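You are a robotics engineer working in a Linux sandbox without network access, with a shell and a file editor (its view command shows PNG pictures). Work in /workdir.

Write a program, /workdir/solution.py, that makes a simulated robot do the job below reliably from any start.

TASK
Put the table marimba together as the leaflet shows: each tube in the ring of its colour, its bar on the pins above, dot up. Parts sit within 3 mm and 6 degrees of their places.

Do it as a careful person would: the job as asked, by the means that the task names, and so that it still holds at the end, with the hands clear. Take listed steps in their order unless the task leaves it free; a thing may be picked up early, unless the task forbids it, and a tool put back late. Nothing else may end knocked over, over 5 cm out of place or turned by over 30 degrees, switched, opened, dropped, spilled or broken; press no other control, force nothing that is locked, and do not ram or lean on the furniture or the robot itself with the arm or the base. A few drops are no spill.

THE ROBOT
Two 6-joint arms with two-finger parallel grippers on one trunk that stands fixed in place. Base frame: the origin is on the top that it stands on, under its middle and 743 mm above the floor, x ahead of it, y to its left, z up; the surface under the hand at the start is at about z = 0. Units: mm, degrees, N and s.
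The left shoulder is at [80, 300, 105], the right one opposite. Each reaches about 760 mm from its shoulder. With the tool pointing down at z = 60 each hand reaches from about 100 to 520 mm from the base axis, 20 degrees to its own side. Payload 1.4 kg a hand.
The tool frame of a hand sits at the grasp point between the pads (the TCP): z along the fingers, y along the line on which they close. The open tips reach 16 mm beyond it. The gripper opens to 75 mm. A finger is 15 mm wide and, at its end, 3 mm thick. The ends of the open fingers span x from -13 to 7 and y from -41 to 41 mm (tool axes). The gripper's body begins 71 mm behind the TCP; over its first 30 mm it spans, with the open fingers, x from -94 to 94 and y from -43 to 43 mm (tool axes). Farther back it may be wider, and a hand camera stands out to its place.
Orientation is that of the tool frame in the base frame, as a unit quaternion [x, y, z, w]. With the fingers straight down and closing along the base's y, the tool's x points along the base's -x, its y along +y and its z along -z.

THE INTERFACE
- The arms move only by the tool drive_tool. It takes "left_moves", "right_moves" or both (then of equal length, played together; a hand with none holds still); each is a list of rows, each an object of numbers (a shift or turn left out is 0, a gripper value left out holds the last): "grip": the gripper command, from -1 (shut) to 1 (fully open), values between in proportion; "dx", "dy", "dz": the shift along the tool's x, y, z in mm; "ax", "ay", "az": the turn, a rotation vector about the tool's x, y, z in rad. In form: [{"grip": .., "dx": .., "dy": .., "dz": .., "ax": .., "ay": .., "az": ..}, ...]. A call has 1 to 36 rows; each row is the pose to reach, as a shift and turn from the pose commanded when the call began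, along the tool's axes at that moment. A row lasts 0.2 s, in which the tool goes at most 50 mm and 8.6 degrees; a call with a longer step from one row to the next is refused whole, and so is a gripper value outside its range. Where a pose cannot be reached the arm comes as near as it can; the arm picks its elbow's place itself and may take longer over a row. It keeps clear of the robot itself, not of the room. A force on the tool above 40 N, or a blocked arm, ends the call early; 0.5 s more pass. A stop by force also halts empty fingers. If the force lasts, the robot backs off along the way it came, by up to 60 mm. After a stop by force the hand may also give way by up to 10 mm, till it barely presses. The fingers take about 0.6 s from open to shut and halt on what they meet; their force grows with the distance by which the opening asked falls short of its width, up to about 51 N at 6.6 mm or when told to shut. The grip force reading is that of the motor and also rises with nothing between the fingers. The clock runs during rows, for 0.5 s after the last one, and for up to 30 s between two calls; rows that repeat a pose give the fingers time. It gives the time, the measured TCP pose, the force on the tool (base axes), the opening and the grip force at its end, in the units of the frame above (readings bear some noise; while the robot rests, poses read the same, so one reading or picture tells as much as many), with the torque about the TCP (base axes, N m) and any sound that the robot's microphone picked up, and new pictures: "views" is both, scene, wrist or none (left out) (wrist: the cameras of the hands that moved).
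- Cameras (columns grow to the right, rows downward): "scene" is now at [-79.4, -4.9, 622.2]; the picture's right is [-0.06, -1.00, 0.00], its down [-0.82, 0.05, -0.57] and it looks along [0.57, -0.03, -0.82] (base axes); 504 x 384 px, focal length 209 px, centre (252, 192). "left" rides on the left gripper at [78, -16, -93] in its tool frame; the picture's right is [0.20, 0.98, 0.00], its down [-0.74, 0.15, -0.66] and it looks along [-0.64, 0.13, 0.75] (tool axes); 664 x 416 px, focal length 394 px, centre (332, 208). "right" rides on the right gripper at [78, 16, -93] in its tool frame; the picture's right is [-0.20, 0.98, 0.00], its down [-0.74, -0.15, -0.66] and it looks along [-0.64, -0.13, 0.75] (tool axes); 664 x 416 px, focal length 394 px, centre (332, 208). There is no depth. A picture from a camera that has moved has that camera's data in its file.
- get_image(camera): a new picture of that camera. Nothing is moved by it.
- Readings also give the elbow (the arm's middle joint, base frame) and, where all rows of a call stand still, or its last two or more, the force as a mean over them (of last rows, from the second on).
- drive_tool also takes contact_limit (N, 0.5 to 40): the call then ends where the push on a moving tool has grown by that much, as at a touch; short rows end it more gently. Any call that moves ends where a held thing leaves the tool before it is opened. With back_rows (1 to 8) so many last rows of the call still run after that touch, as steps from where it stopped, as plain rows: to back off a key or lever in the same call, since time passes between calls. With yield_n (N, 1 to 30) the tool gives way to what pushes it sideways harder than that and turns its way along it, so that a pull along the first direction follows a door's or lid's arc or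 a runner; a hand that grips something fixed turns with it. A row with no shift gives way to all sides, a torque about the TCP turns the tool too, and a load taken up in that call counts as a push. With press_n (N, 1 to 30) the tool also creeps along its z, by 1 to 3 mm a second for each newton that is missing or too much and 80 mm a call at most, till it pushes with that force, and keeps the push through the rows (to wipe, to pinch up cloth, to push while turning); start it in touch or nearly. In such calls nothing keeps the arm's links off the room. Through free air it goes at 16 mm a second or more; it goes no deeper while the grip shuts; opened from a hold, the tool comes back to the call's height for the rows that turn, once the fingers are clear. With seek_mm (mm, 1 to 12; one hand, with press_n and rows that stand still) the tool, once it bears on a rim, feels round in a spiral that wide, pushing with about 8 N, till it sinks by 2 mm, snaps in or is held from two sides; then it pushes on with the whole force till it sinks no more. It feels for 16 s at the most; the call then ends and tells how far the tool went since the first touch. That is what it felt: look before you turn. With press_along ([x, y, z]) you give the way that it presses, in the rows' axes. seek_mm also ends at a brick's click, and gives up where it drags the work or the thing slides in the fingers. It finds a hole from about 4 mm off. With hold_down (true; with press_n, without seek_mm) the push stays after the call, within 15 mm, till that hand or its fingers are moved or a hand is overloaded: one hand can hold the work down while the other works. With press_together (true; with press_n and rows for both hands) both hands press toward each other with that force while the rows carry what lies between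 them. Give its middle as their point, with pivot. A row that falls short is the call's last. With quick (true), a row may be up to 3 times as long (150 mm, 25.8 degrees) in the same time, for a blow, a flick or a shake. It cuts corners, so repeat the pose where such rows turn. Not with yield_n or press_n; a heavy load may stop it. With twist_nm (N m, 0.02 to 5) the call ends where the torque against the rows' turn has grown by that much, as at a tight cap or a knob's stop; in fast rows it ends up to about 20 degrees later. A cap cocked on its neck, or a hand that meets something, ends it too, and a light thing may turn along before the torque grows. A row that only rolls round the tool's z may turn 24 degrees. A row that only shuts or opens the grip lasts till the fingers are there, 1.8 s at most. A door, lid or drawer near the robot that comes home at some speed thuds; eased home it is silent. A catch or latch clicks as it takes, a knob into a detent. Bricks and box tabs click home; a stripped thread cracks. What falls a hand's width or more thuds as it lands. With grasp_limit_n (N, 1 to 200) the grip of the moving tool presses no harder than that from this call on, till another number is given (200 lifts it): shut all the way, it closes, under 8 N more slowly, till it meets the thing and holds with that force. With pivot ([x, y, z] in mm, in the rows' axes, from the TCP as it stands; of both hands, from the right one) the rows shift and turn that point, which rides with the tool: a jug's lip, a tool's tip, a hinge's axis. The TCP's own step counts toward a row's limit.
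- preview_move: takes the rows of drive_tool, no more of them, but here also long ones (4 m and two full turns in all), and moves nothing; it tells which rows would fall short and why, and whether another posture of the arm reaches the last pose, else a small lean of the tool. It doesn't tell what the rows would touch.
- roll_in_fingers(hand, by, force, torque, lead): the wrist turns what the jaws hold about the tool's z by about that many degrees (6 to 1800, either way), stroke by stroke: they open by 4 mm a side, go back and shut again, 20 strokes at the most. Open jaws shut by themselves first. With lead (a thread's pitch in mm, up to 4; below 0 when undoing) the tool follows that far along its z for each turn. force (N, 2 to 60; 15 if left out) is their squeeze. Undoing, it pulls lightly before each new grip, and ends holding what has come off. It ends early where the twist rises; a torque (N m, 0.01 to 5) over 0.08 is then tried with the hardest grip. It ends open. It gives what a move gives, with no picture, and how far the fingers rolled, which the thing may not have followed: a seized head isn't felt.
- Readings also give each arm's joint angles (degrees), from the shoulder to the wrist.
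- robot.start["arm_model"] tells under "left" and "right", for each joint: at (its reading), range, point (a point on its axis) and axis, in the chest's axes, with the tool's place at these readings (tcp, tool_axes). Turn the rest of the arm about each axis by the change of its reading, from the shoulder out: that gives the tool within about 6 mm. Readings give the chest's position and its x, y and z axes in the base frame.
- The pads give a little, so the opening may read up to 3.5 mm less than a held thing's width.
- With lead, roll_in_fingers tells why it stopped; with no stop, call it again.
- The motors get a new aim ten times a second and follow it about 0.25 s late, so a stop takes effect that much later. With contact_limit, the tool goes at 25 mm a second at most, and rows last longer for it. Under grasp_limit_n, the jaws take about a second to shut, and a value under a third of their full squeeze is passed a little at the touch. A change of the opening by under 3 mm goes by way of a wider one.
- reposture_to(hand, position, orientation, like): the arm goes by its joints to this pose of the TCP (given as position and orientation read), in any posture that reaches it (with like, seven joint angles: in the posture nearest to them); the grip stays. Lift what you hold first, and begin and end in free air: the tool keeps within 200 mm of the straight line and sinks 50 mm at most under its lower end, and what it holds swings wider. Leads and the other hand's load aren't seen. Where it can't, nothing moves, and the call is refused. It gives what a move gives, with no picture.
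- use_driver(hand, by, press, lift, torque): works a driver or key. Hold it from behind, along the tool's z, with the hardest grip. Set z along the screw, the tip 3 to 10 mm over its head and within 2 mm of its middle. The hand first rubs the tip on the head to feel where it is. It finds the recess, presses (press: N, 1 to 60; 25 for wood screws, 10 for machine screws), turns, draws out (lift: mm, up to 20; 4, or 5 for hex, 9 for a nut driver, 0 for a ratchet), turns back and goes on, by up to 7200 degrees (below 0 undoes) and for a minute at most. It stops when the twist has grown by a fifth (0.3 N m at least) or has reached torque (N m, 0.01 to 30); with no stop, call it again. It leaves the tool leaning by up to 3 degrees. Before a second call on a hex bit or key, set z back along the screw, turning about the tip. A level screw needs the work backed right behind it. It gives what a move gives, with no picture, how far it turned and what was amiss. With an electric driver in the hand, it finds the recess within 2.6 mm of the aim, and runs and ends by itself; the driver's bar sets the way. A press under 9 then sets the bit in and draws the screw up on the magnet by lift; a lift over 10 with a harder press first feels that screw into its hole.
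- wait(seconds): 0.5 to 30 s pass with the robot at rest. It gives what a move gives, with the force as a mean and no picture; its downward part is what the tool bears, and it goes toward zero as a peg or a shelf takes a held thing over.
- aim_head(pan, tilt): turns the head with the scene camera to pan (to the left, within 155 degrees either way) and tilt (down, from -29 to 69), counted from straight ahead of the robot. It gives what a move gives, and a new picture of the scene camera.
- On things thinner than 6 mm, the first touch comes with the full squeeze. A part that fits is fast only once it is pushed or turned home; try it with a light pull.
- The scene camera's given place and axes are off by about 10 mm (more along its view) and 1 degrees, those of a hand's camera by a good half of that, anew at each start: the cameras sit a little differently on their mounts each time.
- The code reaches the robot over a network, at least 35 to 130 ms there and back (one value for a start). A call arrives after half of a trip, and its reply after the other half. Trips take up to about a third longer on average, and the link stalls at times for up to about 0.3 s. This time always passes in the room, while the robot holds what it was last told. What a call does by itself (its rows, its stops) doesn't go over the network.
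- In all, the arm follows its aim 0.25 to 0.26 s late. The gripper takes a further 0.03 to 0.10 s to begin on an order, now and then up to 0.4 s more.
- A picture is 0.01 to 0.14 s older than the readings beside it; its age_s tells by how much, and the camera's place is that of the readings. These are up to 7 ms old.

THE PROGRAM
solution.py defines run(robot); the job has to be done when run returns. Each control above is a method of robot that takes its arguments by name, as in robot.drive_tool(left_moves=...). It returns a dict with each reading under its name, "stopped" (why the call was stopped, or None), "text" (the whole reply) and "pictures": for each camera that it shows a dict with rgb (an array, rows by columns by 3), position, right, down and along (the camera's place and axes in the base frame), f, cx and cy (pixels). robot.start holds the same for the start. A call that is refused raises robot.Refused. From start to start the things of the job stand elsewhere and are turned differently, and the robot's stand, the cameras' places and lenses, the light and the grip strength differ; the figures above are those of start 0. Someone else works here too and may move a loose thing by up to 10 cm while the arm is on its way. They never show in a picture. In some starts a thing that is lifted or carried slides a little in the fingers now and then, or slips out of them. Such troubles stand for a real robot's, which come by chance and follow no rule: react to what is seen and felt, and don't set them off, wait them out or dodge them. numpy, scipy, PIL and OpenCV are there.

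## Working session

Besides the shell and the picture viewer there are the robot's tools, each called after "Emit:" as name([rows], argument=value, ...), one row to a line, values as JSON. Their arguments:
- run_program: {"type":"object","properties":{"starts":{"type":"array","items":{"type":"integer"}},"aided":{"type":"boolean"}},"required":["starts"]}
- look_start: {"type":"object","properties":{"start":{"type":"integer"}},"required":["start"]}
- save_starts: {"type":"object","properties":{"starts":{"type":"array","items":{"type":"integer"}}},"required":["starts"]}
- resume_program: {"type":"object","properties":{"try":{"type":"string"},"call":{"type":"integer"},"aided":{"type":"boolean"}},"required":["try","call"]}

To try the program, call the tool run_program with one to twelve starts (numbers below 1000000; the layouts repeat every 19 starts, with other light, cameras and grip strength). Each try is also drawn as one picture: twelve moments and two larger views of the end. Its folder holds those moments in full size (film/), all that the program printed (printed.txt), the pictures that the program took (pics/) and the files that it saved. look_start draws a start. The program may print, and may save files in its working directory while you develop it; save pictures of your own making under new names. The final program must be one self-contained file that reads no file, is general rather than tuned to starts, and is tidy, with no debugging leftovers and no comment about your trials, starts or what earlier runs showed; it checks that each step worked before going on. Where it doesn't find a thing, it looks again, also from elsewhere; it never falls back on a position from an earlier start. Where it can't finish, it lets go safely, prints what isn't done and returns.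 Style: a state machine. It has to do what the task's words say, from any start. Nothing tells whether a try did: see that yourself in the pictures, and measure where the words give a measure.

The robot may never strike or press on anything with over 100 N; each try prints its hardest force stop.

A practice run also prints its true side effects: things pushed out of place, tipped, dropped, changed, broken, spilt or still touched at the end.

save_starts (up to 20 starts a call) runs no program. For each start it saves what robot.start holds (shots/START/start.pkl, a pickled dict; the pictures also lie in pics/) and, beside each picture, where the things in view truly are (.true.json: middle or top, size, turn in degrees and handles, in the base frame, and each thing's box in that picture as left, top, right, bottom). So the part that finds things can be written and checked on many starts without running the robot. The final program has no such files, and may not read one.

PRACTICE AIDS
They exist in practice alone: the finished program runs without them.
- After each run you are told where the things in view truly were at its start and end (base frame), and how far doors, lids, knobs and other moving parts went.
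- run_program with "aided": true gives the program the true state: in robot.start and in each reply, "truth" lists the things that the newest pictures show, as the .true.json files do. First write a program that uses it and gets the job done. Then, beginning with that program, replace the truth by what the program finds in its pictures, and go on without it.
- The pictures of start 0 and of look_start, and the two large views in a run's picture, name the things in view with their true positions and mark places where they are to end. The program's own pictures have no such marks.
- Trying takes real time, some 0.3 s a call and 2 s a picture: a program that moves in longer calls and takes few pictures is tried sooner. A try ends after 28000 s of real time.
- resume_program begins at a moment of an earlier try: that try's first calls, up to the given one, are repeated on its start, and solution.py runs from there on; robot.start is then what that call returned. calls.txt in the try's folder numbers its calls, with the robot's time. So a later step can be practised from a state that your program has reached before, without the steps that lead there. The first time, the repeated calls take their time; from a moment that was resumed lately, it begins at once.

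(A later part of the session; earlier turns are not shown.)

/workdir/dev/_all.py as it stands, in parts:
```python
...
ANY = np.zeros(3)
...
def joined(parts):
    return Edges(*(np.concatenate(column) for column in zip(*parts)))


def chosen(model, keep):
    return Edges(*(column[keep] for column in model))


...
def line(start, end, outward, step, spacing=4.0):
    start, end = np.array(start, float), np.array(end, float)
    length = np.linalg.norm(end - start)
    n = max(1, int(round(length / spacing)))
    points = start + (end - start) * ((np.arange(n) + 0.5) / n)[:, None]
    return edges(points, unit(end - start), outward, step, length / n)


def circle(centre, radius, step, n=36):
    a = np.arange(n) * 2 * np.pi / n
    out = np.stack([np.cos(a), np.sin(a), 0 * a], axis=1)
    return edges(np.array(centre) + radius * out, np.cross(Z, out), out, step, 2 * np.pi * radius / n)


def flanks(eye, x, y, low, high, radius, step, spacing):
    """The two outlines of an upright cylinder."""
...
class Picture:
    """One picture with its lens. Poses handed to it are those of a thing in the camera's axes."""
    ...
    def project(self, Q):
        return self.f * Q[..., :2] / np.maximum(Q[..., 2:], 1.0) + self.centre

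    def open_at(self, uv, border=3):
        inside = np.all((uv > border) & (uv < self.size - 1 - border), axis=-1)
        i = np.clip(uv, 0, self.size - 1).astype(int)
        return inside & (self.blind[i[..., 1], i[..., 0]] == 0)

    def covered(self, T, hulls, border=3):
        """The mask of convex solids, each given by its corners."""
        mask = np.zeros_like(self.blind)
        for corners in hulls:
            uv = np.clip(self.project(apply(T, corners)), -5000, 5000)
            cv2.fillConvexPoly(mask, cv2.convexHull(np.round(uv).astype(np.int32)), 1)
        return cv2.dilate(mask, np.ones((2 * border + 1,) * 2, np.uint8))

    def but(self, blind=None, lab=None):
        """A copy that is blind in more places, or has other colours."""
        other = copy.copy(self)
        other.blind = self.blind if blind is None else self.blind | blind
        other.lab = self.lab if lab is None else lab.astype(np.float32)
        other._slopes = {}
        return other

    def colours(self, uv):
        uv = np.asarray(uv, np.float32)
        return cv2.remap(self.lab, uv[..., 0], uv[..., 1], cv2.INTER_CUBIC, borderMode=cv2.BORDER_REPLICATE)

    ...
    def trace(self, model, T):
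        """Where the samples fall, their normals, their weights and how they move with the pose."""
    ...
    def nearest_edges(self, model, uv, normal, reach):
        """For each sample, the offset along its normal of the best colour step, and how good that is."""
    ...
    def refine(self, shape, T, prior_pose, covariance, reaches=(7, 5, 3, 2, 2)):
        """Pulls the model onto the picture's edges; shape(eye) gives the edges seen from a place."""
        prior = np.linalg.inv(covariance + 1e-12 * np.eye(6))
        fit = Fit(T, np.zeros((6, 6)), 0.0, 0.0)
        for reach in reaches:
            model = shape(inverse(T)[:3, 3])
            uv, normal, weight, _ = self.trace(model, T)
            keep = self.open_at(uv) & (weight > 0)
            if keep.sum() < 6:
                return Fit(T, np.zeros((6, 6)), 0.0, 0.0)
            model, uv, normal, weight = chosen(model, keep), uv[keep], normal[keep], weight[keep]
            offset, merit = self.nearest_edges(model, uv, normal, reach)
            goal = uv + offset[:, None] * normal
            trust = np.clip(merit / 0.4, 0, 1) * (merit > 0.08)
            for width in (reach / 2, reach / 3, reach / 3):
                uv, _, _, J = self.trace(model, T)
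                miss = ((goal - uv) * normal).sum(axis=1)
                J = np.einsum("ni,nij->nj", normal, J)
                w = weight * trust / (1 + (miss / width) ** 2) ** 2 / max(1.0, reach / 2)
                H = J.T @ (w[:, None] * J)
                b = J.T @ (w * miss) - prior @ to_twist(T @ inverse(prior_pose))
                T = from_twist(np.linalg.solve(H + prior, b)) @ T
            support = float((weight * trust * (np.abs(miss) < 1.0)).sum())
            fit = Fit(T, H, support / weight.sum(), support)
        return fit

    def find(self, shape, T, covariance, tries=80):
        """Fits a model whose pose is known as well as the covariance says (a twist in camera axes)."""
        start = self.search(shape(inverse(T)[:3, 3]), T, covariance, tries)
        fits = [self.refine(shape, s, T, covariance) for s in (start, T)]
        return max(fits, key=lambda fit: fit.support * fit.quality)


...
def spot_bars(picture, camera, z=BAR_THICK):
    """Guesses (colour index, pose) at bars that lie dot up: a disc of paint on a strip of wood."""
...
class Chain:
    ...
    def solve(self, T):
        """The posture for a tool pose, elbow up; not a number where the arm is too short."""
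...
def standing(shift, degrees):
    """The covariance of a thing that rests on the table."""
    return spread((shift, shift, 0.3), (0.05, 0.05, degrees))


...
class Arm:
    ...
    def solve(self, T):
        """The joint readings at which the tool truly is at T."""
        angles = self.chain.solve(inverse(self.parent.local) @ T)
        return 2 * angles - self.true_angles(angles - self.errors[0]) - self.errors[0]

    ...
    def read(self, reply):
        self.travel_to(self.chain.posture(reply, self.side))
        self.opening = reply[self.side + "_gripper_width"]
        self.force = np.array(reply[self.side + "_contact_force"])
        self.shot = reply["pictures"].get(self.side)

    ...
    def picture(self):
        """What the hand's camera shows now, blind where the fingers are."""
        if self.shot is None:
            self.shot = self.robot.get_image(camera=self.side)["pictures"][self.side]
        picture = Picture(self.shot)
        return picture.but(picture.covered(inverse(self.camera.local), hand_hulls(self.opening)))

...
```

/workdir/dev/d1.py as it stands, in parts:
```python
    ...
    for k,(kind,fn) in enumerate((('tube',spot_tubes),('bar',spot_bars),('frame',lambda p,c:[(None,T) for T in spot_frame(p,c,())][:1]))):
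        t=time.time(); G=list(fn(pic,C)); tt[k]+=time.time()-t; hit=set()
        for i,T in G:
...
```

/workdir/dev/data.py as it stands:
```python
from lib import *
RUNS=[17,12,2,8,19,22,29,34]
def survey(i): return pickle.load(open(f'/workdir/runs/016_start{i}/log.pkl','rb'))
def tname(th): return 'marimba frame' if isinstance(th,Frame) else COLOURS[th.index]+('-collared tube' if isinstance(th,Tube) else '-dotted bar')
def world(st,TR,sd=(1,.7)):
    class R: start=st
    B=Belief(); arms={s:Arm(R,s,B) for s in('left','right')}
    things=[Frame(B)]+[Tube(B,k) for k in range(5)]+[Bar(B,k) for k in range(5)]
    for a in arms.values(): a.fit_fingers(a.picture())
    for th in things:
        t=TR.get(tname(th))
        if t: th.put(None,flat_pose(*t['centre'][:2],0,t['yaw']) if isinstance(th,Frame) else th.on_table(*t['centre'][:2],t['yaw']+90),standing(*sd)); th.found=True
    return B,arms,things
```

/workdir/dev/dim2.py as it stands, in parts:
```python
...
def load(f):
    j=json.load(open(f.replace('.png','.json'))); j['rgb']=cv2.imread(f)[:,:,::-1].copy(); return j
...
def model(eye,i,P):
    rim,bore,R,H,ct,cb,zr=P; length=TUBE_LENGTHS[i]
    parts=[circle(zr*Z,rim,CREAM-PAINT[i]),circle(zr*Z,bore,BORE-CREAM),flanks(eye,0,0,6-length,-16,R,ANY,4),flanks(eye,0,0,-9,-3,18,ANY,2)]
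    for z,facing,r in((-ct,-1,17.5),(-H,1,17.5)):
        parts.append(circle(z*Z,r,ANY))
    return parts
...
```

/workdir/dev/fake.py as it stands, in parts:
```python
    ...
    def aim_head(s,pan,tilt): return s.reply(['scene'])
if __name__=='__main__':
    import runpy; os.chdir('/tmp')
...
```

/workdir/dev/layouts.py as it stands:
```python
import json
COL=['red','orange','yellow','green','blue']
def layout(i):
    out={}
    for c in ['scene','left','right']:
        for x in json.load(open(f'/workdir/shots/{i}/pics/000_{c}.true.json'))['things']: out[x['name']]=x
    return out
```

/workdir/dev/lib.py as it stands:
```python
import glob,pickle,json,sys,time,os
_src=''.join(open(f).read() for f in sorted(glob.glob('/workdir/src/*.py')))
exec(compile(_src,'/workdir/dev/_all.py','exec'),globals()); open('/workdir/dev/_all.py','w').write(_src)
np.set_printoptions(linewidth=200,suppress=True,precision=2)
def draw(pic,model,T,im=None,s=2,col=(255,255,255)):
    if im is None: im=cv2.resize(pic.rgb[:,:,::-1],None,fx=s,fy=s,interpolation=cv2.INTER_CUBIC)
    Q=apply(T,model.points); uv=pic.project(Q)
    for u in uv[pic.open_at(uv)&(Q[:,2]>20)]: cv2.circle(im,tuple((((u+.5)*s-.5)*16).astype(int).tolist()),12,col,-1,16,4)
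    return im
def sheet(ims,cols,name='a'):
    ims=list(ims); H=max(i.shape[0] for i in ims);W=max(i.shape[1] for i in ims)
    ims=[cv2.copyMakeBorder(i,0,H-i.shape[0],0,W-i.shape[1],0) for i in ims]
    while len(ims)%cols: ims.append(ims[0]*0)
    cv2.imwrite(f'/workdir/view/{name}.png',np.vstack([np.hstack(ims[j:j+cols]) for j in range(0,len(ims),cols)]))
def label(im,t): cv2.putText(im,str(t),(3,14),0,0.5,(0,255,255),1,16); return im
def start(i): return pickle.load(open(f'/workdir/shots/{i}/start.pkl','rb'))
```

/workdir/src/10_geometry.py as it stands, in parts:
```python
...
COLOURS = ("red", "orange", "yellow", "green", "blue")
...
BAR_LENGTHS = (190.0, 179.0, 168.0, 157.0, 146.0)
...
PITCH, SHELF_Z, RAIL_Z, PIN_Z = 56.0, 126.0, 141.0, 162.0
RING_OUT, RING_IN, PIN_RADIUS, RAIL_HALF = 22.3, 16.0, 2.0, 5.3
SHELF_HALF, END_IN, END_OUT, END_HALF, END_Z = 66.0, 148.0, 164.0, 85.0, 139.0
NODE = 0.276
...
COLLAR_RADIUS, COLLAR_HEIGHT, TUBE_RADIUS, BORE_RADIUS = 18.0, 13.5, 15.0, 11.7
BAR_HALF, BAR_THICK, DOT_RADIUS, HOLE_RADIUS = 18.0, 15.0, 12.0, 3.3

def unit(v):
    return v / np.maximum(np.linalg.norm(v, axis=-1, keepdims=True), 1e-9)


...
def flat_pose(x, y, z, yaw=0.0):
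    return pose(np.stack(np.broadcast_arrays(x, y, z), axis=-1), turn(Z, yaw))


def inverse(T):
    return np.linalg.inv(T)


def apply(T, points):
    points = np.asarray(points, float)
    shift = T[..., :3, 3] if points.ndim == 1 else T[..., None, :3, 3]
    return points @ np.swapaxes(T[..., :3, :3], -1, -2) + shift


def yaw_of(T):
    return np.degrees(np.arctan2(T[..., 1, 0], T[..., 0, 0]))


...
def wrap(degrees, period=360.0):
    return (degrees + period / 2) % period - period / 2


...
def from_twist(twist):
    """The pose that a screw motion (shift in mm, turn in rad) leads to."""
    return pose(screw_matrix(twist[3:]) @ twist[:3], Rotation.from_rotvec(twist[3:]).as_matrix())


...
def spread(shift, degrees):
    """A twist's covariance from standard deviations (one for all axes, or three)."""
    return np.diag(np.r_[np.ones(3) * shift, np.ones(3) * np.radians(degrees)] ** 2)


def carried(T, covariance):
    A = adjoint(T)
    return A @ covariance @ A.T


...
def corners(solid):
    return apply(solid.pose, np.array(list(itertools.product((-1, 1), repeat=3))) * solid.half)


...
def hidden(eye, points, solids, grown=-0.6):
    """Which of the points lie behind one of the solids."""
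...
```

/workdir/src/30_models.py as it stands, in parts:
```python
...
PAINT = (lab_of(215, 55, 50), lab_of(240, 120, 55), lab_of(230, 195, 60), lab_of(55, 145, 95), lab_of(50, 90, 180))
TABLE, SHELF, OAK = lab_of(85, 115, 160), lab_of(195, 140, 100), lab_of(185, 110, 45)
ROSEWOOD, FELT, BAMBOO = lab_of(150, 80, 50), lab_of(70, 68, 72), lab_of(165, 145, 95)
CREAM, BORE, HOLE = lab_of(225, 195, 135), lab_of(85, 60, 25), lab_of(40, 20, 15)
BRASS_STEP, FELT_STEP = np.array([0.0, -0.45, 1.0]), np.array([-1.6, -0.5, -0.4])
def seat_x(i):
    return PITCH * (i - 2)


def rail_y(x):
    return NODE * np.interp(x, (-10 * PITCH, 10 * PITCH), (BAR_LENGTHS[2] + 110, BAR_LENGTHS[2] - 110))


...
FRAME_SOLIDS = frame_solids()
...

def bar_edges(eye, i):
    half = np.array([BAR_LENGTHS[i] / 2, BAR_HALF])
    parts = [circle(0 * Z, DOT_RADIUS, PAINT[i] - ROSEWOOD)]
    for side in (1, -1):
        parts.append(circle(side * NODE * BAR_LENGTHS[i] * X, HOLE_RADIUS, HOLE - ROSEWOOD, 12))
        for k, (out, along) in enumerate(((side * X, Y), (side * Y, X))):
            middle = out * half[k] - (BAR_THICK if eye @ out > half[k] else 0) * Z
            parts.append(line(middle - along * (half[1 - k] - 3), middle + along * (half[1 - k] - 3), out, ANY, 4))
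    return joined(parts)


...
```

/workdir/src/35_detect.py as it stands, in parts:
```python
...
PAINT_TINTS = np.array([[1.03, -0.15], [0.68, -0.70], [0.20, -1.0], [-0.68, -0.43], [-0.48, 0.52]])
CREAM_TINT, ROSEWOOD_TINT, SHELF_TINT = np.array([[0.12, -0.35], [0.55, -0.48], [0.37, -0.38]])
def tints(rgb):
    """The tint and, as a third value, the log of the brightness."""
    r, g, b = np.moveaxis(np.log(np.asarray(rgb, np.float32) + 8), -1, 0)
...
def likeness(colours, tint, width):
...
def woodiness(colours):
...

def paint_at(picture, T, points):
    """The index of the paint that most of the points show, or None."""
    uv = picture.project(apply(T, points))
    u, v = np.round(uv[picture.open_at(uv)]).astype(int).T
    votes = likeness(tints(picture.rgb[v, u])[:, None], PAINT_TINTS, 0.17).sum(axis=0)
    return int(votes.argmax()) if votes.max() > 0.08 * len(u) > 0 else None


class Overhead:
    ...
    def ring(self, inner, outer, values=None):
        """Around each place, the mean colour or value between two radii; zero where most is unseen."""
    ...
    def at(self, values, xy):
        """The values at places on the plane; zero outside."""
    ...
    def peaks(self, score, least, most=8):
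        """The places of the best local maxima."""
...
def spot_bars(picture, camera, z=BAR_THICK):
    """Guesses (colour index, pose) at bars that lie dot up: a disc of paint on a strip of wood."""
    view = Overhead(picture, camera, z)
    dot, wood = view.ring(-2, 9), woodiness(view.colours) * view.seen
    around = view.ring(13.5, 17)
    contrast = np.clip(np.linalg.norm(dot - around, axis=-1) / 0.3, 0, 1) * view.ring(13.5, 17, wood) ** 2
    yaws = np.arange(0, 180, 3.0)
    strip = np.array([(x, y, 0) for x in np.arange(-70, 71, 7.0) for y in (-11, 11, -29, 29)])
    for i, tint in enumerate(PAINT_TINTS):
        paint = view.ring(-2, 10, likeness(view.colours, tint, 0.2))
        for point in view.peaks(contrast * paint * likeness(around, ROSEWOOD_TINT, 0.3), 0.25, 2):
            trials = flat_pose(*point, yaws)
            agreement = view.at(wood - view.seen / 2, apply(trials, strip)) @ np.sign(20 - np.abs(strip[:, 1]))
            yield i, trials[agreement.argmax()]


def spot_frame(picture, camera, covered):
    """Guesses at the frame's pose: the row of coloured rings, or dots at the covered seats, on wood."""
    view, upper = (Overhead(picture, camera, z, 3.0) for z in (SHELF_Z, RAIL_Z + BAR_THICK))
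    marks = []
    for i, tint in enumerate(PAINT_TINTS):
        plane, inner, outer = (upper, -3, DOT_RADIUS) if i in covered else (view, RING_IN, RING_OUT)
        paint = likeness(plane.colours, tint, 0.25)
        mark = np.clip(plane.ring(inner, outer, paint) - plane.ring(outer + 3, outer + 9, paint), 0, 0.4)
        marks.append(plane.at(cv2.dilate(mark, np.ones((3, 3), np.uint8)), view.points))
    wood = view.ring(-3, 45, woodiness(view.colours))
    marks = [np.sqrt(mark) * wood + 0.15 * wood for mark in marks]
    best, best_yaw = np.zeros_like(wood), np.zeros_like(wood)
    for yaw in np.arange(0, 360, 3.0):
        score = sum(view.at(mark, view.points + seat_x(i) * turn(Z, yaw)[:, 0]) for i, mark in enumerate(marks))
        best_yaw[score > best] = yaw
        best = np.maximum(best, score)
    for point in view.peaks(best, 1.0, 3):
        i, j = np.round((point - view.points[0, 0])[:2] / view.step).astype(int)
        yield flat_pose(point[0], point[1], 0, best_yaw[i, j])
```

View /workdir/view/a.png

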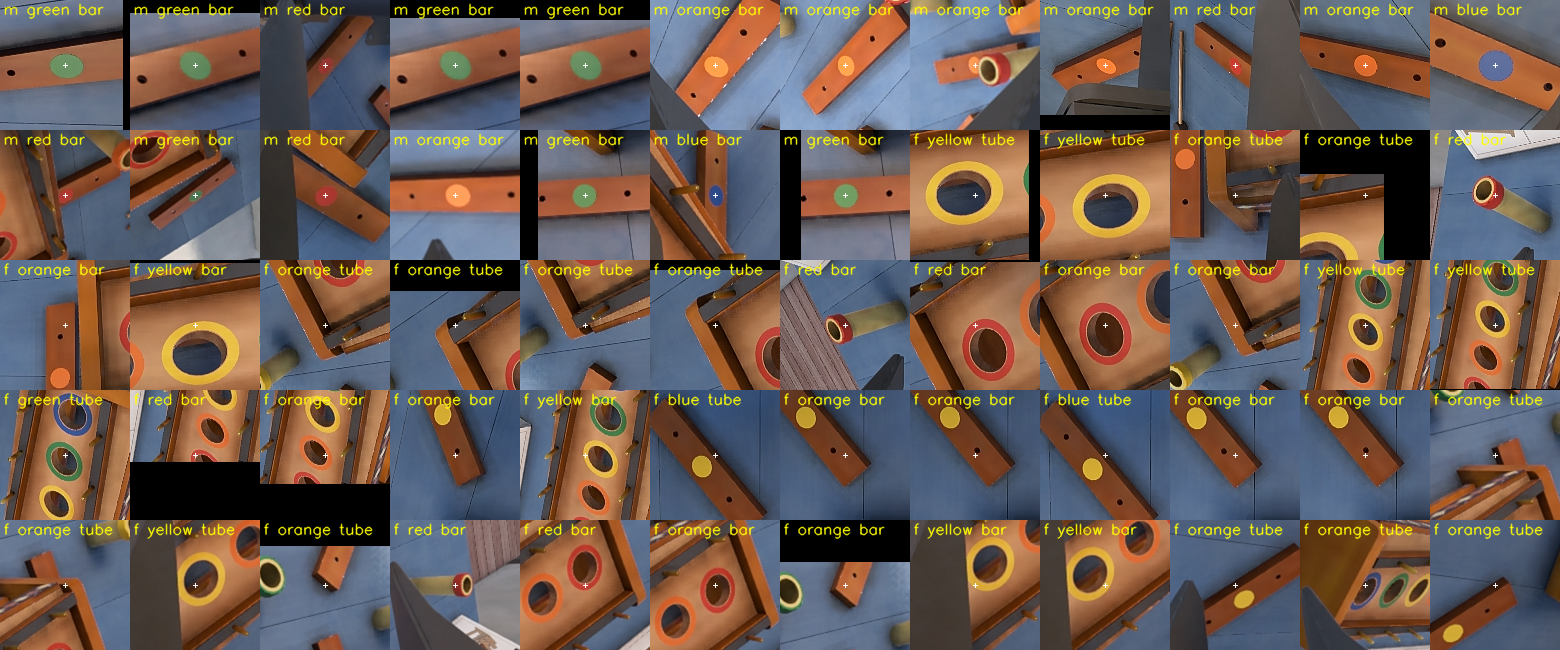

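```bash
cd /workdir; python - <<'E'
s=open('src/35_detect.py').read()
s=s.replace('''def paint_at(picture, T, points):''','''def paints(colours):
    """How much each colour is like each of the five paints in hue, which glare leaves as it is."""
    hues = [np.degrees(np.arctan2(c[..., 1], c[..., 0])) for c in (colours[..., None, :], PAINT_TINTS)]
    strength = np.clip(np.hypot(colours[..., :1], colours[..., 1:2]) / np.hypot(*PAINT_TINTS.T) * 2.5 - 0.5, 0, 1)
    return strength * np.exp(-0.5 * (wrap(hues[0] - hues[1]) / (12, 12, 13, 22, 28)) ** 2)


def paint_at(picture, T, points):''')
s=s.replace('''    votes = likeness(tints(picture.rgb[v, u])[:, None], PAINT_TINTS, 0.17).sum(axis=0)
    return int(votes.argmax()) if votes.max() > 0.08 * len(u) > 0 else None''','''    votes = paints(tints(picture.rgb[v, u])).sum(axis=0)
    return int(votes.argmax()) if votes.max() > 0.3 * len(u) > 0 else None''')
a=s.index('    dot, wood = view.ring(-2, 9)'); b=s.index('def spot_frame')
s=s[:a]+'''    wood = woodiness(view.colours) * view.seen
    dot, around = view.ring(-2, 9), view.ring(13.5, 17)
    mottled = view.ring(-2, 9, (view.colours ** 2).sum(axis=-1)) - (dot ** 2).sum(axis=-1)
    contrast = np.linalg.norm(dot - around, axis=-1) * (dot[..., 2] > 0)
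    score = contrast ** 2 / (contrast ** 2 + 4 * np.abs(mottled) + 0.02) * view.ring(13.5, 17, wood) ** 2
    strip = np.array([(x, y, 0) for x in np.arange(-70, 71, 7.0) for y in (-11, 11, -29, 29)])
    for point in view.peaks(score * likeness(around, ROSEWOOD_TINT, 0.35), 0.25):
        trials = flat_pose(*point, np.arange(0, 180, 3.0))
        agreement = view.at(wood - view.seen / 2, apply(trials, strip)) @ np.sign(20 - np.abs(strip[:, 1]))
        T = trials[agreement.argmax()]
        yield paint_at(picture, inverse(camera) @ T, DOT_SWATCH), T


'''+s[b:]
open('src/35_detect.py','w').write(s)
s=open('src/30_models.py').read()
s=s.replace('''def bar_edges(eye, i):''','''DOT_SWATCH = circle(0 * Z, DOT_RADIUS / 2, ANY).points


def bar_edges(eye, i):''')
open('src/30_models.py','w').write(s)
s=open('dev/d1.py').read()
s=s.replace("t=time.time(); G=list(fn(pic,C));","""t=time.time(); p2=pic if kind=='frame' else pic.but(pic.covered(inverse(C)@r['places']['frame'],[corners(s) for s in FRAME_SOLIDS],0)); G0=[g for g in fn(p2,C) if g[0] is not None or kind=='frame']; G=[]
        for i,T in G0:
            Tc=inverse(C)@T; f=p2.find(frame_edges if i is None else (lambda e:(tube_edges if kind=='tube' else bar_edges)(e,i)),Tc,carried(Tc,standing(4,2))+spread(2,.3))
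            P=r['places'].get('frame' if i is None else f'{COLOURS[i]} {kind}'); QS.append((kind,P is not None and np.linalg.norm(P[:3,3]-(C@f.pose)[:3,3])<15,f.quality,f.support))
            if f.quality>.7 and f.support>15: G.append((i,C@f.pose))
        1;""").replace("bad=[]","bad=[]; QS=[]")
s+="""
for k in('tube','bar','frame'):
    for ok in(1,0):
        v=np.array([q[2:] for q in QS if q[0]==k and q[1]==ok]); print(k,ok,len(v),np.percentile(v[:,0],[0,5,50,95,100]),np.percentile(v[:,1],[0,5,50,95,100]))
"""
open('dev/d1.py','w').write(s)
E
cd dev; time python d1.py
```

```text
{'tube': [104, 0, 0], 'bar': [123, 25, 7], 'frame': [10, 0, 0]} (visible, missed, false) [0.41 0.73 1.03]
tube 1 131 [0.74 0.84 0.99 1.   1.  ] [18.6  30.26 49.14 74.45 88.31]
tube 0 167 [0.08 0.1  0.21 0.39 0.62] [ 2.71  4.67  9.67 17.35 28.27]
bar 1 144 [0.31 0.52 0.95 1.   1.  ] [ 10.15  17.36  55.91  89.38 101.37]
bar 0 457 [0.07 0.13 0.33 0.65 0.89] [ 4.16  7.2  19.23 46.67 64.8 ]
frame 1 28 [0.16 0.77 0.88 0.95 0.95] [ 30.61 234.56 313.77 495.26 497.79]
frame 0 16 [0.04 0.04 0.13 0.32 0.37] [13.36 15.21 46.22 63.53 65.88]
real	2m56.427s
user	2m54.140s
sys	0m2.486s
```

View /workdir/view/a.png

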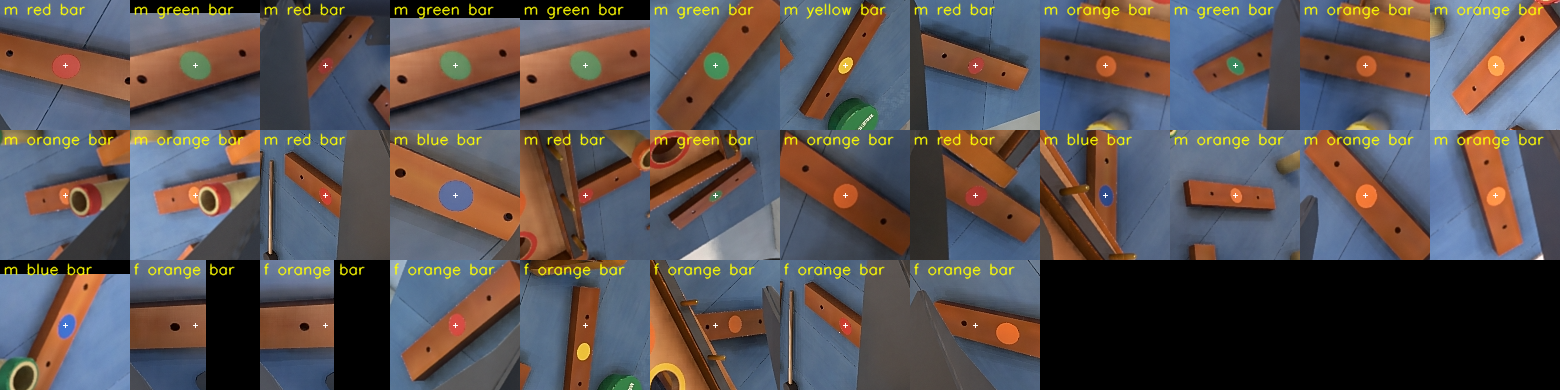

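```bash
cd /workdir/dev; cat > d2.py <<'E'
from data import *
D=pickle.load(open('lab.pkl','rb')); nv=0; nc=0
for n,r in enumerate(D):
    pic=Picture(r['shot']); pic.blind=r['blind']; C=r['camera']
    pic=pic.but(pic.covered(inverse(C)@r['places']['frame'],[corners(s) for s in FRAME_SOLIDS],0)); G=list(spot_bars(pic,C)); nc+=len(G)
    for name,P in r['places'].items():
        if 'bar' not in name: continue
        c=P[:3,3]; Q=apply(inverse(C),c+circle(0*Z,15,ANY).points); e=C[:3,3]-c
        if not(pic.open_at(pic.project(Q)).mean()>.9 and Q[0,2]>50 and unit(e)[2]>.5): continue
        nv+=1; k=COLOURS.index(name.split()[0]); d=[np.linalg.norm(T[:3,3]-c) for i,T in G] or [99]; j=np.argmin(d)
        if d[j]>5 or G[j][0]!=k or abs(wrap(yaw_of(P)-yaw_of(G[j][1]),180))>5:
            uv=pic.project(apply(inverse(C)@P,DOT_SWATCH)).astype(int)
            print(n,name,'cands',len(G),'rank',j,'d',round(d[j],1),*((G[j][0],round(wrap(yaw_of(P)-yaw_of(G[j][1]),180))) if G else ()),tints(pic.rgb[uv[:,1],uv[:,0]]).mean(0),round(r['fits'].get(name,[0,0])[1],2))
print(nv,nc)
E
time python d2.py
```

```text
0 orange bar cands 8 rank 1 d 1.2 1 6 [ 0.65 -0.67  4.8 ] 0.95
6 yellow bar cands 5 rank 0 d 1.4 2 -7 [ 0.2  -1.08  4.88] 0.99
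7 red bar cands 8 rank 0 d 1.8 0 -8 [ 0.96 -0.08  4.4 ] 0.87
8 green bar cands 8 rank 1 d 0.9 3 5 [-0.31 -0.35  4.8 ] 0.68
9 green bar cands 8 rank 0 d 0.7 3 5 [-0.31 -0.35  4.79] 0.69
12 orange bar cands 8 rank 0 d 0.5 1 -5 [ 0.62 -0.67  4.84] 0.73
15 red bar cands 8 rank 0 d 1.5 0 6 [ 0.91 -0.09  4.56] 0.94
15 yellow bar cands 8 rank 2 d 34.0 1 -1 [ 0.2  -1.12  4.98] 1.0
20 red bar cands 8 rank 1 d 0.5 0 -5 [ 0.89 -0.02  4.8 ] 0.6
24 red bar cands 8 rank 1 d 0.7 0 -5 [ 0.89 -0.02  4.8 ] 0.69
28 yellow bar cands 5 rank 0 d 0.7 2 8 [ 0.09 -0.99  5.18] 0.82
29 red bar cands 8 rank 0 d 1.2 0 -5 [ 0.86 -0.09  4.9 ] 0.99
35 orange bar cands 8 rank 7 d 54.8 0 1 [ 0.61 -0.59  4.85] 1.0
36 orange bar cands 8 rank 6 d 54.6 0 7 [ 0.47 -0.57  5.04] 0.95
42 red bar cands 7 rank 1 d 0.6 0 8 [ 1.12 -0.22  4.53] 0.97
47 orange bar cands 8 rank 1 d 0.7 1 -7 [ 0.57 -0.74  4.94] 0.95
50 red bar cands 8 rank 0 d 1.0 0 -8 [ 1.05 -0.14  4.46] 0.94
50 green bar cands 8 rank 1 d 33.7 None 4 [-0.49 -0.38  4.56] 0.98
55 yellow bar cands 8 rank 0 d 1.8 2 5 [ 0.23 -0.9   5.08] 1.0
56 blue bar cands 8 rank 0 d 1.0 4 -6 [-0.5   0.51  4.69] 0.73
59 yellow bar cands 8 rank 0 d 1.5 2 5 [ 0.23 -0.9   5.08] 1.0
61 blue bar cands 8 rank 0 d 0.5 4 -6 [-0.47  0.54  4.67] 0.91
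66 blue bar cands 8 rank 2 d 1.2 4 -9 [-0.44  0.57  4.44] 0.93
68 yellow bar cands 8 rank 3 d 0.9 2 6 [ 0.19 -0.88  4.96] 0.98
69 green bar cands 8 rank 0 d 1.0 3 6 [-0.31 -0.44  4.86] 0.84
71 red bar cands 8 rank 2 d 1.4 0 -7 [ 0.94 -0.02  4.72] 0.98
72 orange bar cands 8 rank 0 d 0.5 1 -7 [ 0.63 -0.69  4.92] 0.94
74 red bar cands 8 rank 5 d 2.4 0 -7 [ 0.93 -0.01  4.68] 0.97
75 blue bar cands 8 rank 0 d 0.5 4 7 [-0.54  0.57  4.83] 0.72
78 red bar cands 6 rank 0 d 1.8 0 8 [ 1.04 -0.07  4.64] 0.81
79 blue bar cands 8 rank 0 d 0.7 4 7 [-0.54  0.57  4.69] 0.72
123 611
real	0m22.215s
user	0m20.033s
sys	0m1.690s
```

```bash
cd /workdir; python - <<'E'
s=open('src/35_detect.py').read()
a=s.index('    dot, around = view.ring(-2, 9)'); b=s.index('        trials = flat_pose(*point')
s=s[:a]+'''    dot, around = view.ring(-2, 9), view.ring(14, 16.5)
    squares = (view.colours ** 2).sum(axis=-1)
    mottled = view.ring(-2, 9, squares) + view.ring(14, 16.5, squares) - (dot ** 2 + around ** 2).sum(axis=-1)
    contrast = ((dot - around) ** 2).sum(axis=-1)
    score = contrast / (contrast + np.abs(mottled) + 0.03) * view.ring(14, 16.5, wood) ** 2 * paints(dot).max(axis=-1)
    strip = np.array([(x, y, 0) for x in np.arange(-72, 73, 6.0) for y in (-27, -21, -15, -9, 9, 15, 21, 27)])
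    for point in view.peaks(score * likeness(around, ROSEWOOD_TINT, 0.4), 0.15, 10):
'''+s[b:]
s=s.replace("np.sign(20 - np.abs(strip[:, 1]))","np.sign(BAR_HALF - np.abs(strip[:, 1]))").replace("np.arange(0, 180, 3.0))","np.arange(0, 180, 2.0))")
open('src/35_detect.py','w').write(s)
E
cd dev; python d2.py; python - <<'E'
from data import *
D=pickle.load(open('lab.pkl','rb')); ims=[]
for n,name in((8,'green bar'),(12,'orange bar'),(20,'red bar'),(75,'blue bar'),(56,'blue bar'),(15,'yellow bar')):
    r=D[n]; pic=Picture(r['shot']); pic.blind=r['blind']; T=r['fits'][name][0]; im=draw(pic,bar_edges(inverse(T)[:3,3],COLOURS.index(name.split()[0])),T,s=3)
    uv=pic.project(T[:3,3]); h=int(pic.f*100/T[2,3])*3; u,v=(uv*3).astype(int); im=cv2.copyMakeBorder(im,900,900,900,900,0)[v+900-h:v+900+h,u+900-h:u+900+h]
    ims.append(cv2.resize(im,(480,480),interpolation=cv2.INTER_AREA))
sheet(ims,3)
E
```

```text
35 orange bar cands 10 rank 3 d 6.1 1 0 [ 0.61 -0.59  4.85] 1.0
123 655
```

View /workdir/view/a.png

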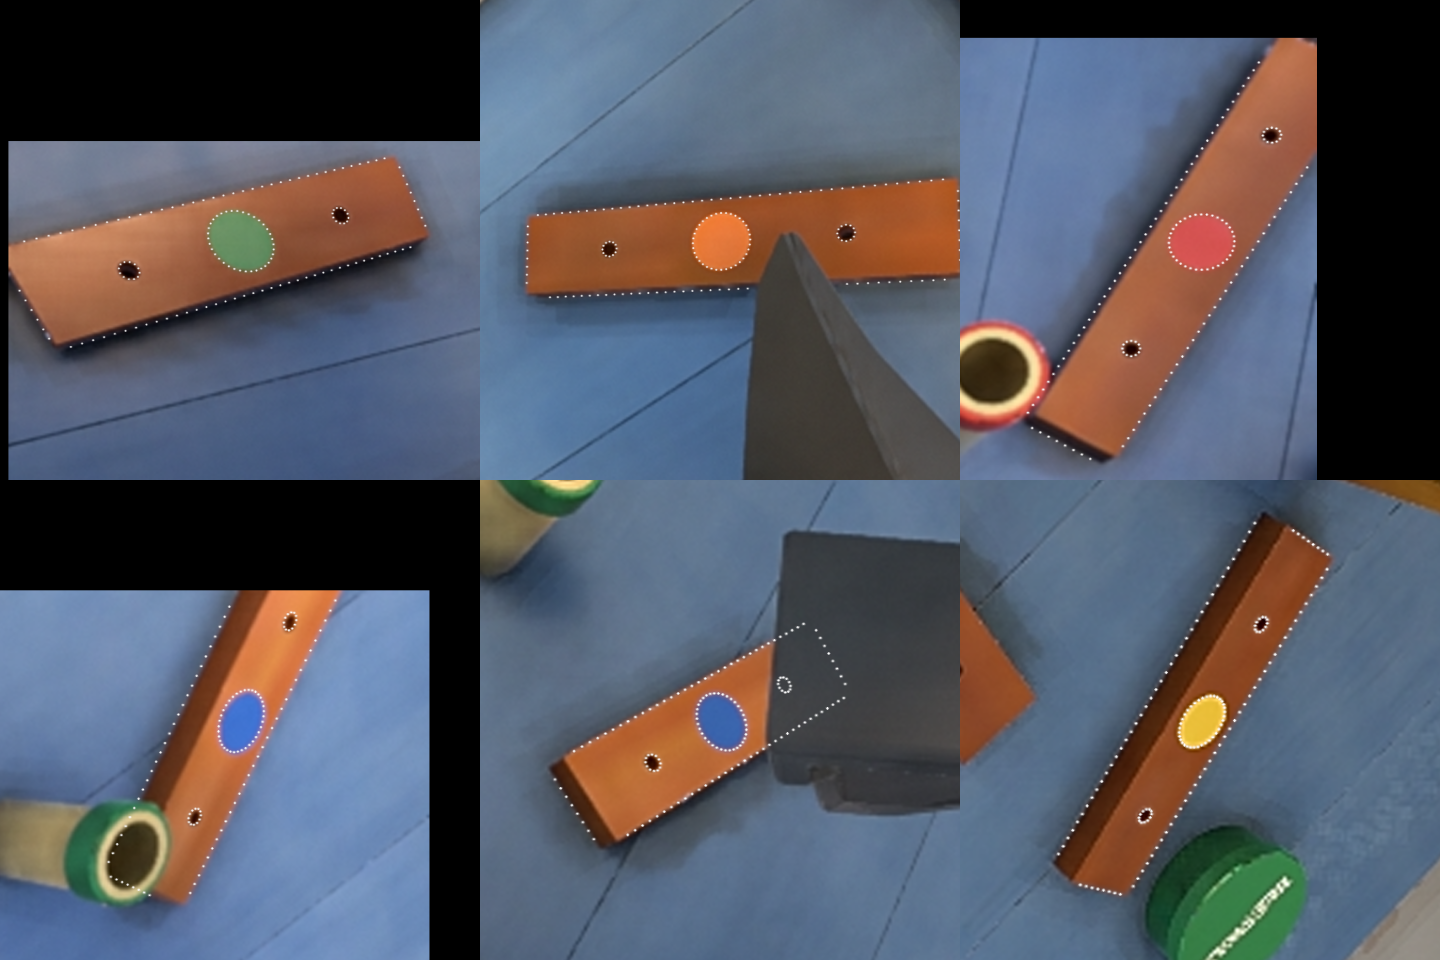

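```bash
cd /workdir/dev; cat > dim3.py <<'E'
from data import *
def fitdims(V,model,P,prior,reaches=(3,2,2,1.5,1.5)):
    """V: [pic,T,args]; model(eye,args,P)->(edges,mask)"""
    P=np.array(P,float); P0=P.copy()
    for reach in reaches:
        A=np.diag(1/np.array(prior)**2); b=-A@(P-P0); keep=[]; ms=[]
        for v in V:
            pic,T,arg=v; eye=inverse(T)[:3,3]; m,k=model(eye,arg,P); uv,nrm,w,J=pic.trace(m,T); k=k&pic.open_at(uv)&(w>0)
            off,mer=pic.nearest_edges(chosen(m,k),uv[k],nrm[k],reach); w=w[k]*np.clip(mer/.4,0,1)/(1+(off/(reach/2))**2)**2
            Jp=np.array([((pic.project(apply(T,model(eye,arg,P+.01*e)[0].points[k]))-uv[k])*nrm[k]).sum(1)*100 for e in np.eye(len(P))]).T
            Jt=np.einsum('ni,nij->nj',nrm[k],J[k]); Htt=Jt.T@(w[:,None]*Jt)+np.linalg.inv(carried(T,spread(8,2))); Htp=Jt.T@(w[:,None]*Jp); bt=Jt.T@(w*off)
            A+=Jp.T@(w[:,None]*Jp)-Htp.T@np.linalg.solve(Htt,Htp); b+=Jp.T@(w*off)-Htp.T@np.linalg.solve(Htt,bt); keep.append((Htt,Htp,bt)); ms.append(np.median(np.abs(off)))
        d=np.linalg.solve(A,b); P+=d
        for v,(Htt,Htp,bt) in zip(V,keep): v[1]=from_twist(np.linalg.solve(Htt,bt-Htp@d))@v[1]
    print(P,'sd',np.sqrt(np.diag(np.linalg.inv(A)))*.5,'med',np.median(ms)); return P
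def barmodel(eye,i,P):
    hw,dl,dot,hole,node,depth,inset,edepth=P; half=np.array([BAR_LENGTHS[i]/2+dl,hw])
    parts=[circle(0*Z,dot,PAINT[i]-ROSEWOOD)]; k=[np.ones(36,bool)]
    for side in(1,-1):
        parts.append(circle(side*(NODE*BAR_LENGTHS[i]+node)*X,hole,HOLE-ROSEWOOD,12)); k.append(np.ones(12,bool))
        for j,(out,along) in enumerate(((side*X,Y),(side*Y,X))):
            L=(15,BAR_LENGTHS[i]/2-3)[j]; c=(eye@out-(BAR_LENGTHS[i]/2,18)[j])/np.linalg.norm(eye)
            for mid,ok in((out*half[j],c<0 or c>.25),(out*(half[j]-inset)-(edepth,depth)[j]*Z,c>.25)):
                parts.append(line(mid-along*L,mid+along*L,out,ANY,4)); k.append(np.full(len(parts[-1].points),ok))
    return joined(parts),np.concatenate(k)
if __name__=='__main__':
  V=[]
  for r in pickle.load(open('lab.pkl','rb')):
    for n,(T,q,s) in r['fits'].items():
        if 'bar' in n and q>.6 and s>45: pic=Picture(r['shot']); pic.blind=r['blind']; V.append([pic,T,COLOURS.index(n.split()[0])])
  print(len(V))
  fitdims(V,barmodel,[18,0,12,3.3,0,15,0,15],[1,.01,1,1,1,3,1,3])
E
python dim3.py
```

```text
98
[17.96  0.   12.07  2.76  0.12 13.85  0.08 13.76] sd [0.02 0.   0.02 0.03 0.04 0.12 0.08 0.24] med 0.08643372900329815
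```

```bash
cd /workdir/dev; cat > dim4.py <<'E'
from dim3 import *
def fm(eye,_,P):
    ro,ri,rh,rz,sh,eo,ez,pr,dn,ei,dr=P; parts=[]; k=[]
    for i in range(5):
        c=(seat_x(i),0,SHELF_Z); parts+=[circle(c,ro,PAINT[i]-SHELF),circle(c,ri,SHELF-PAINT[i],24)]
        for s in(1,-1): parts.append(flanks(eye,seat_x(i),s*(rail_y(seat_x(i))+dn),RAIL_Z+2,PIN_Z-4,pr,BRASS_STEP,2.5))
    for s in(1,-1):
        for f in(1,-1): parts.append(line(*[(x,s*(rail_y(x)+dr)+f*rh,rz) for x in(-END_IN,END_IN)],f*Y,FELT_STEP,7))
        if s*eye[1]<SHELF_HALF: parts.append(line((-140,s*sh,SHELF_Z),(140,s*sh,SHELF_Z),s*Y,SHELF-TABLE,10))
        if s*eye[0]<END_OUT: parts.append(line((s*eo,-72,ez),(s*eo,72,ez),s*X,OAK-TABLE,7))
        if s*eye[0]>END_OUT: parts.append(line((s*ei,-30,ez),(s*ei,30,ez),-s*X,OAK-SHELF,4))
    m=joined(parts); return m,~hidden(eye,m.points,FRAME_SOLIDS,-1.5)
V=[]
for r in pickle.load(open('lab.pkl','rb')):
    for n,(T,q,s) in r['fits'].items():
        if n=='frame' and q>.7 and s>150: pic=Picture(r['shot']); pic.blind=r['blind']; V.append([pic,T,0])
print(len(V))
P=fitdims(V,fm,[RING_OUT,RING_IN,RAIL_HALF,RAIL_Z,SHELF_HALF,END_OUT,END_Z,2,0,END_IN,0],[1,1,1,2,2,2,3,1,1,3,1])
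V.sort(key=lambda v:np.linalg.norm(apply(v[1],(0,0,126))))
ims=[]
for pic,T,_ in V[:2]:
    m,k=fm(inverse(T)[:3,3],0,P); ims.append(cv2.resize(draw(pic,chosen(m,k),T,s=2),None,fx=.62,fy=.62,interpolation=cv2.INTER_AREA))
sheet(ims,2)
E
python dim4.py
```

```text
32
[ 22.36  16.39   5.33 140.88  65.7  163.81 139.05   1.93  -0.09 148.74  -0.07] sd [0.01 0.01 0.01 0.03 0.04 0.04 0.07 0.01 0.02 0.09 0.02] med 0.20134190620801423
```

View /workdir/view/a.png

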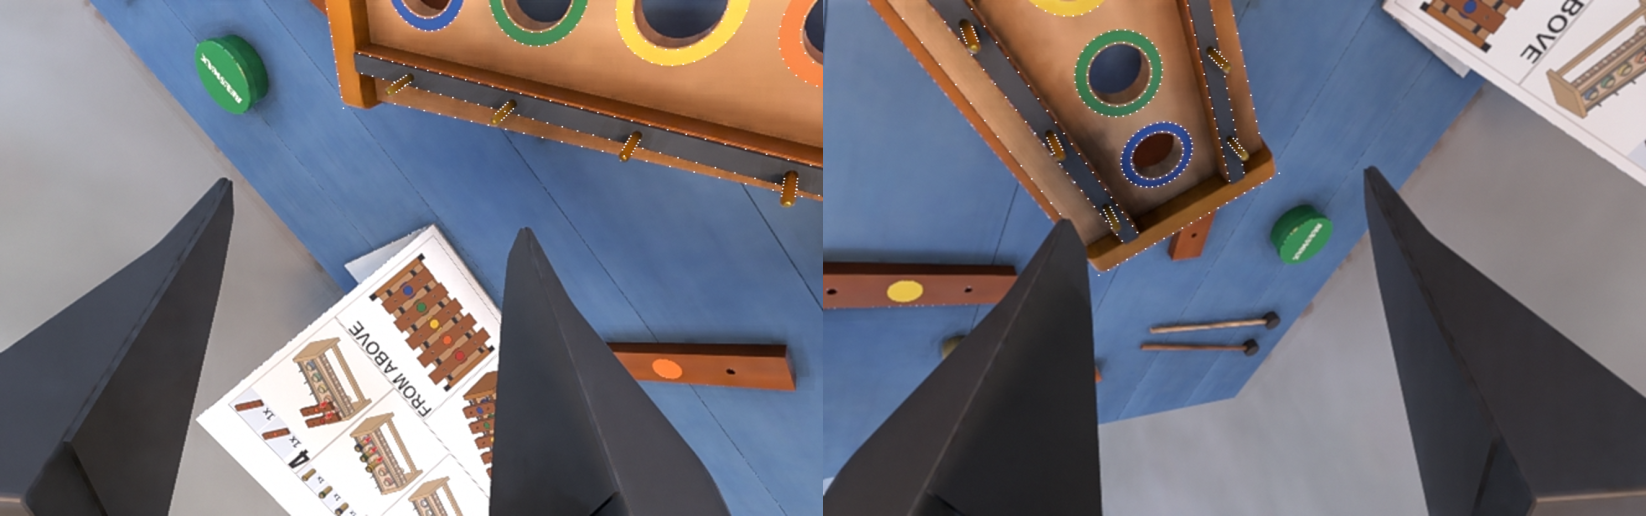

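```bash
cd /workdir; sed -i 's/= 22.3, 16.0, 2.0, 5.3/= 22.35, 16.4, 2.0, 5.3/; s/= 66.0, 148.0, 164.0, 85.0, 139.0/= 65.7, 148.5, 164.0, 85.0, 139.0/; s/= 18.0, 15.0, 12.0, 3.3/= 18.0, 15.0, 12.0, 2.8/' src/10_geometry.py; sed -i 's/(BAR_THICK if eye @ out > half\[k\] else 0)/(BAR_THICK - 1.1 if eye @ out > half[k] else 0)/' src/30_models.py; cd dev; cat > tb1.py <<'E'
from data import *
from layouts import layout
W=[];T=[];Lf=[]
for i in range(59):
    if i%19==17: continue
    pic=Picture(start(i)['pictures']['scene']); t=cv2.GaussianBlur(tints(pic.rgb),(0,0),1.)
    def s(p):
        uv=pic.project(apply(inverse(pic.told),p)); uv=uv[pic.open_at(uv)].astype(int); return t[uv[:,1],uv[:,0]]
    w=s(np.array([(790,y,z) for y in range(-150,-20,10) for z in(30,60,100.)])); tb=s(np.array([(x,y,0.) for x in range(60,700,20) for y in range(-150,150,20)])); tb=tb[tb[:,1]-tb[:,0]>.05]
    W.append(np.median(w,0)); T.append(np.r_[np.median(tb,0),np.percentile(tb[:,1]-tb[:,0],[10,50])])
W=np.array(W);T=np.array(T); print(np.percentile(W,[0,5,50,95,100],axis=0).T); print(np.percentile(W[:,1]-W[:,0],[0,5,50,95,100])); print(np.percentile(T,[0,5,50,95,100],axis=0).T)
ims=[]
for i in(17,12,19):
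    st,LOG=survey(i)
    for l in LOG[1:4]:
        pic=Picture(l['shot']); x,y=np.meshgrid(np.arange(1100,-300,-4.),np.arange(1100,-1100,-4.),indexing='ij'); Q=apply(inverse(pic.told),np.dstack([x,y,0*x])); uv=pic.project(Q).astype('f4')
        im=cv2.remap(pic.rgb,uv[...,0],uv[...,1],1); t=tints(im); m=t[...,1]-t[...,0]>.25
        im=im[:,:,::-1].copy(); im[m]=im[m]//2+np.uint8([0,90,0]); ims.append(im)
sheet(ims,3)
E
python tb1.py
```

```text
[[-0.25 -0.01  0.04  0.12  0.31]
 [-0.21 -0.11 -0.03  0.02  0.3 ]
 [ 4.57  4.63  4.88  5.06  5.09]]
[-0.53 -0.22 -0.08  0.02  0.55]
[[-0.23 -0.21 -0.16 -0.09 -0.07]
 [ 0.12  0.13  0.19  0.24  0.29]
 [ 4.49  4.53  4.68  4.83  4.84]
 [ 0.14  0.15  0.25  0.34  0.38]
 [ 0.2   0.23  0.34  0.44  0.5 ]]
```

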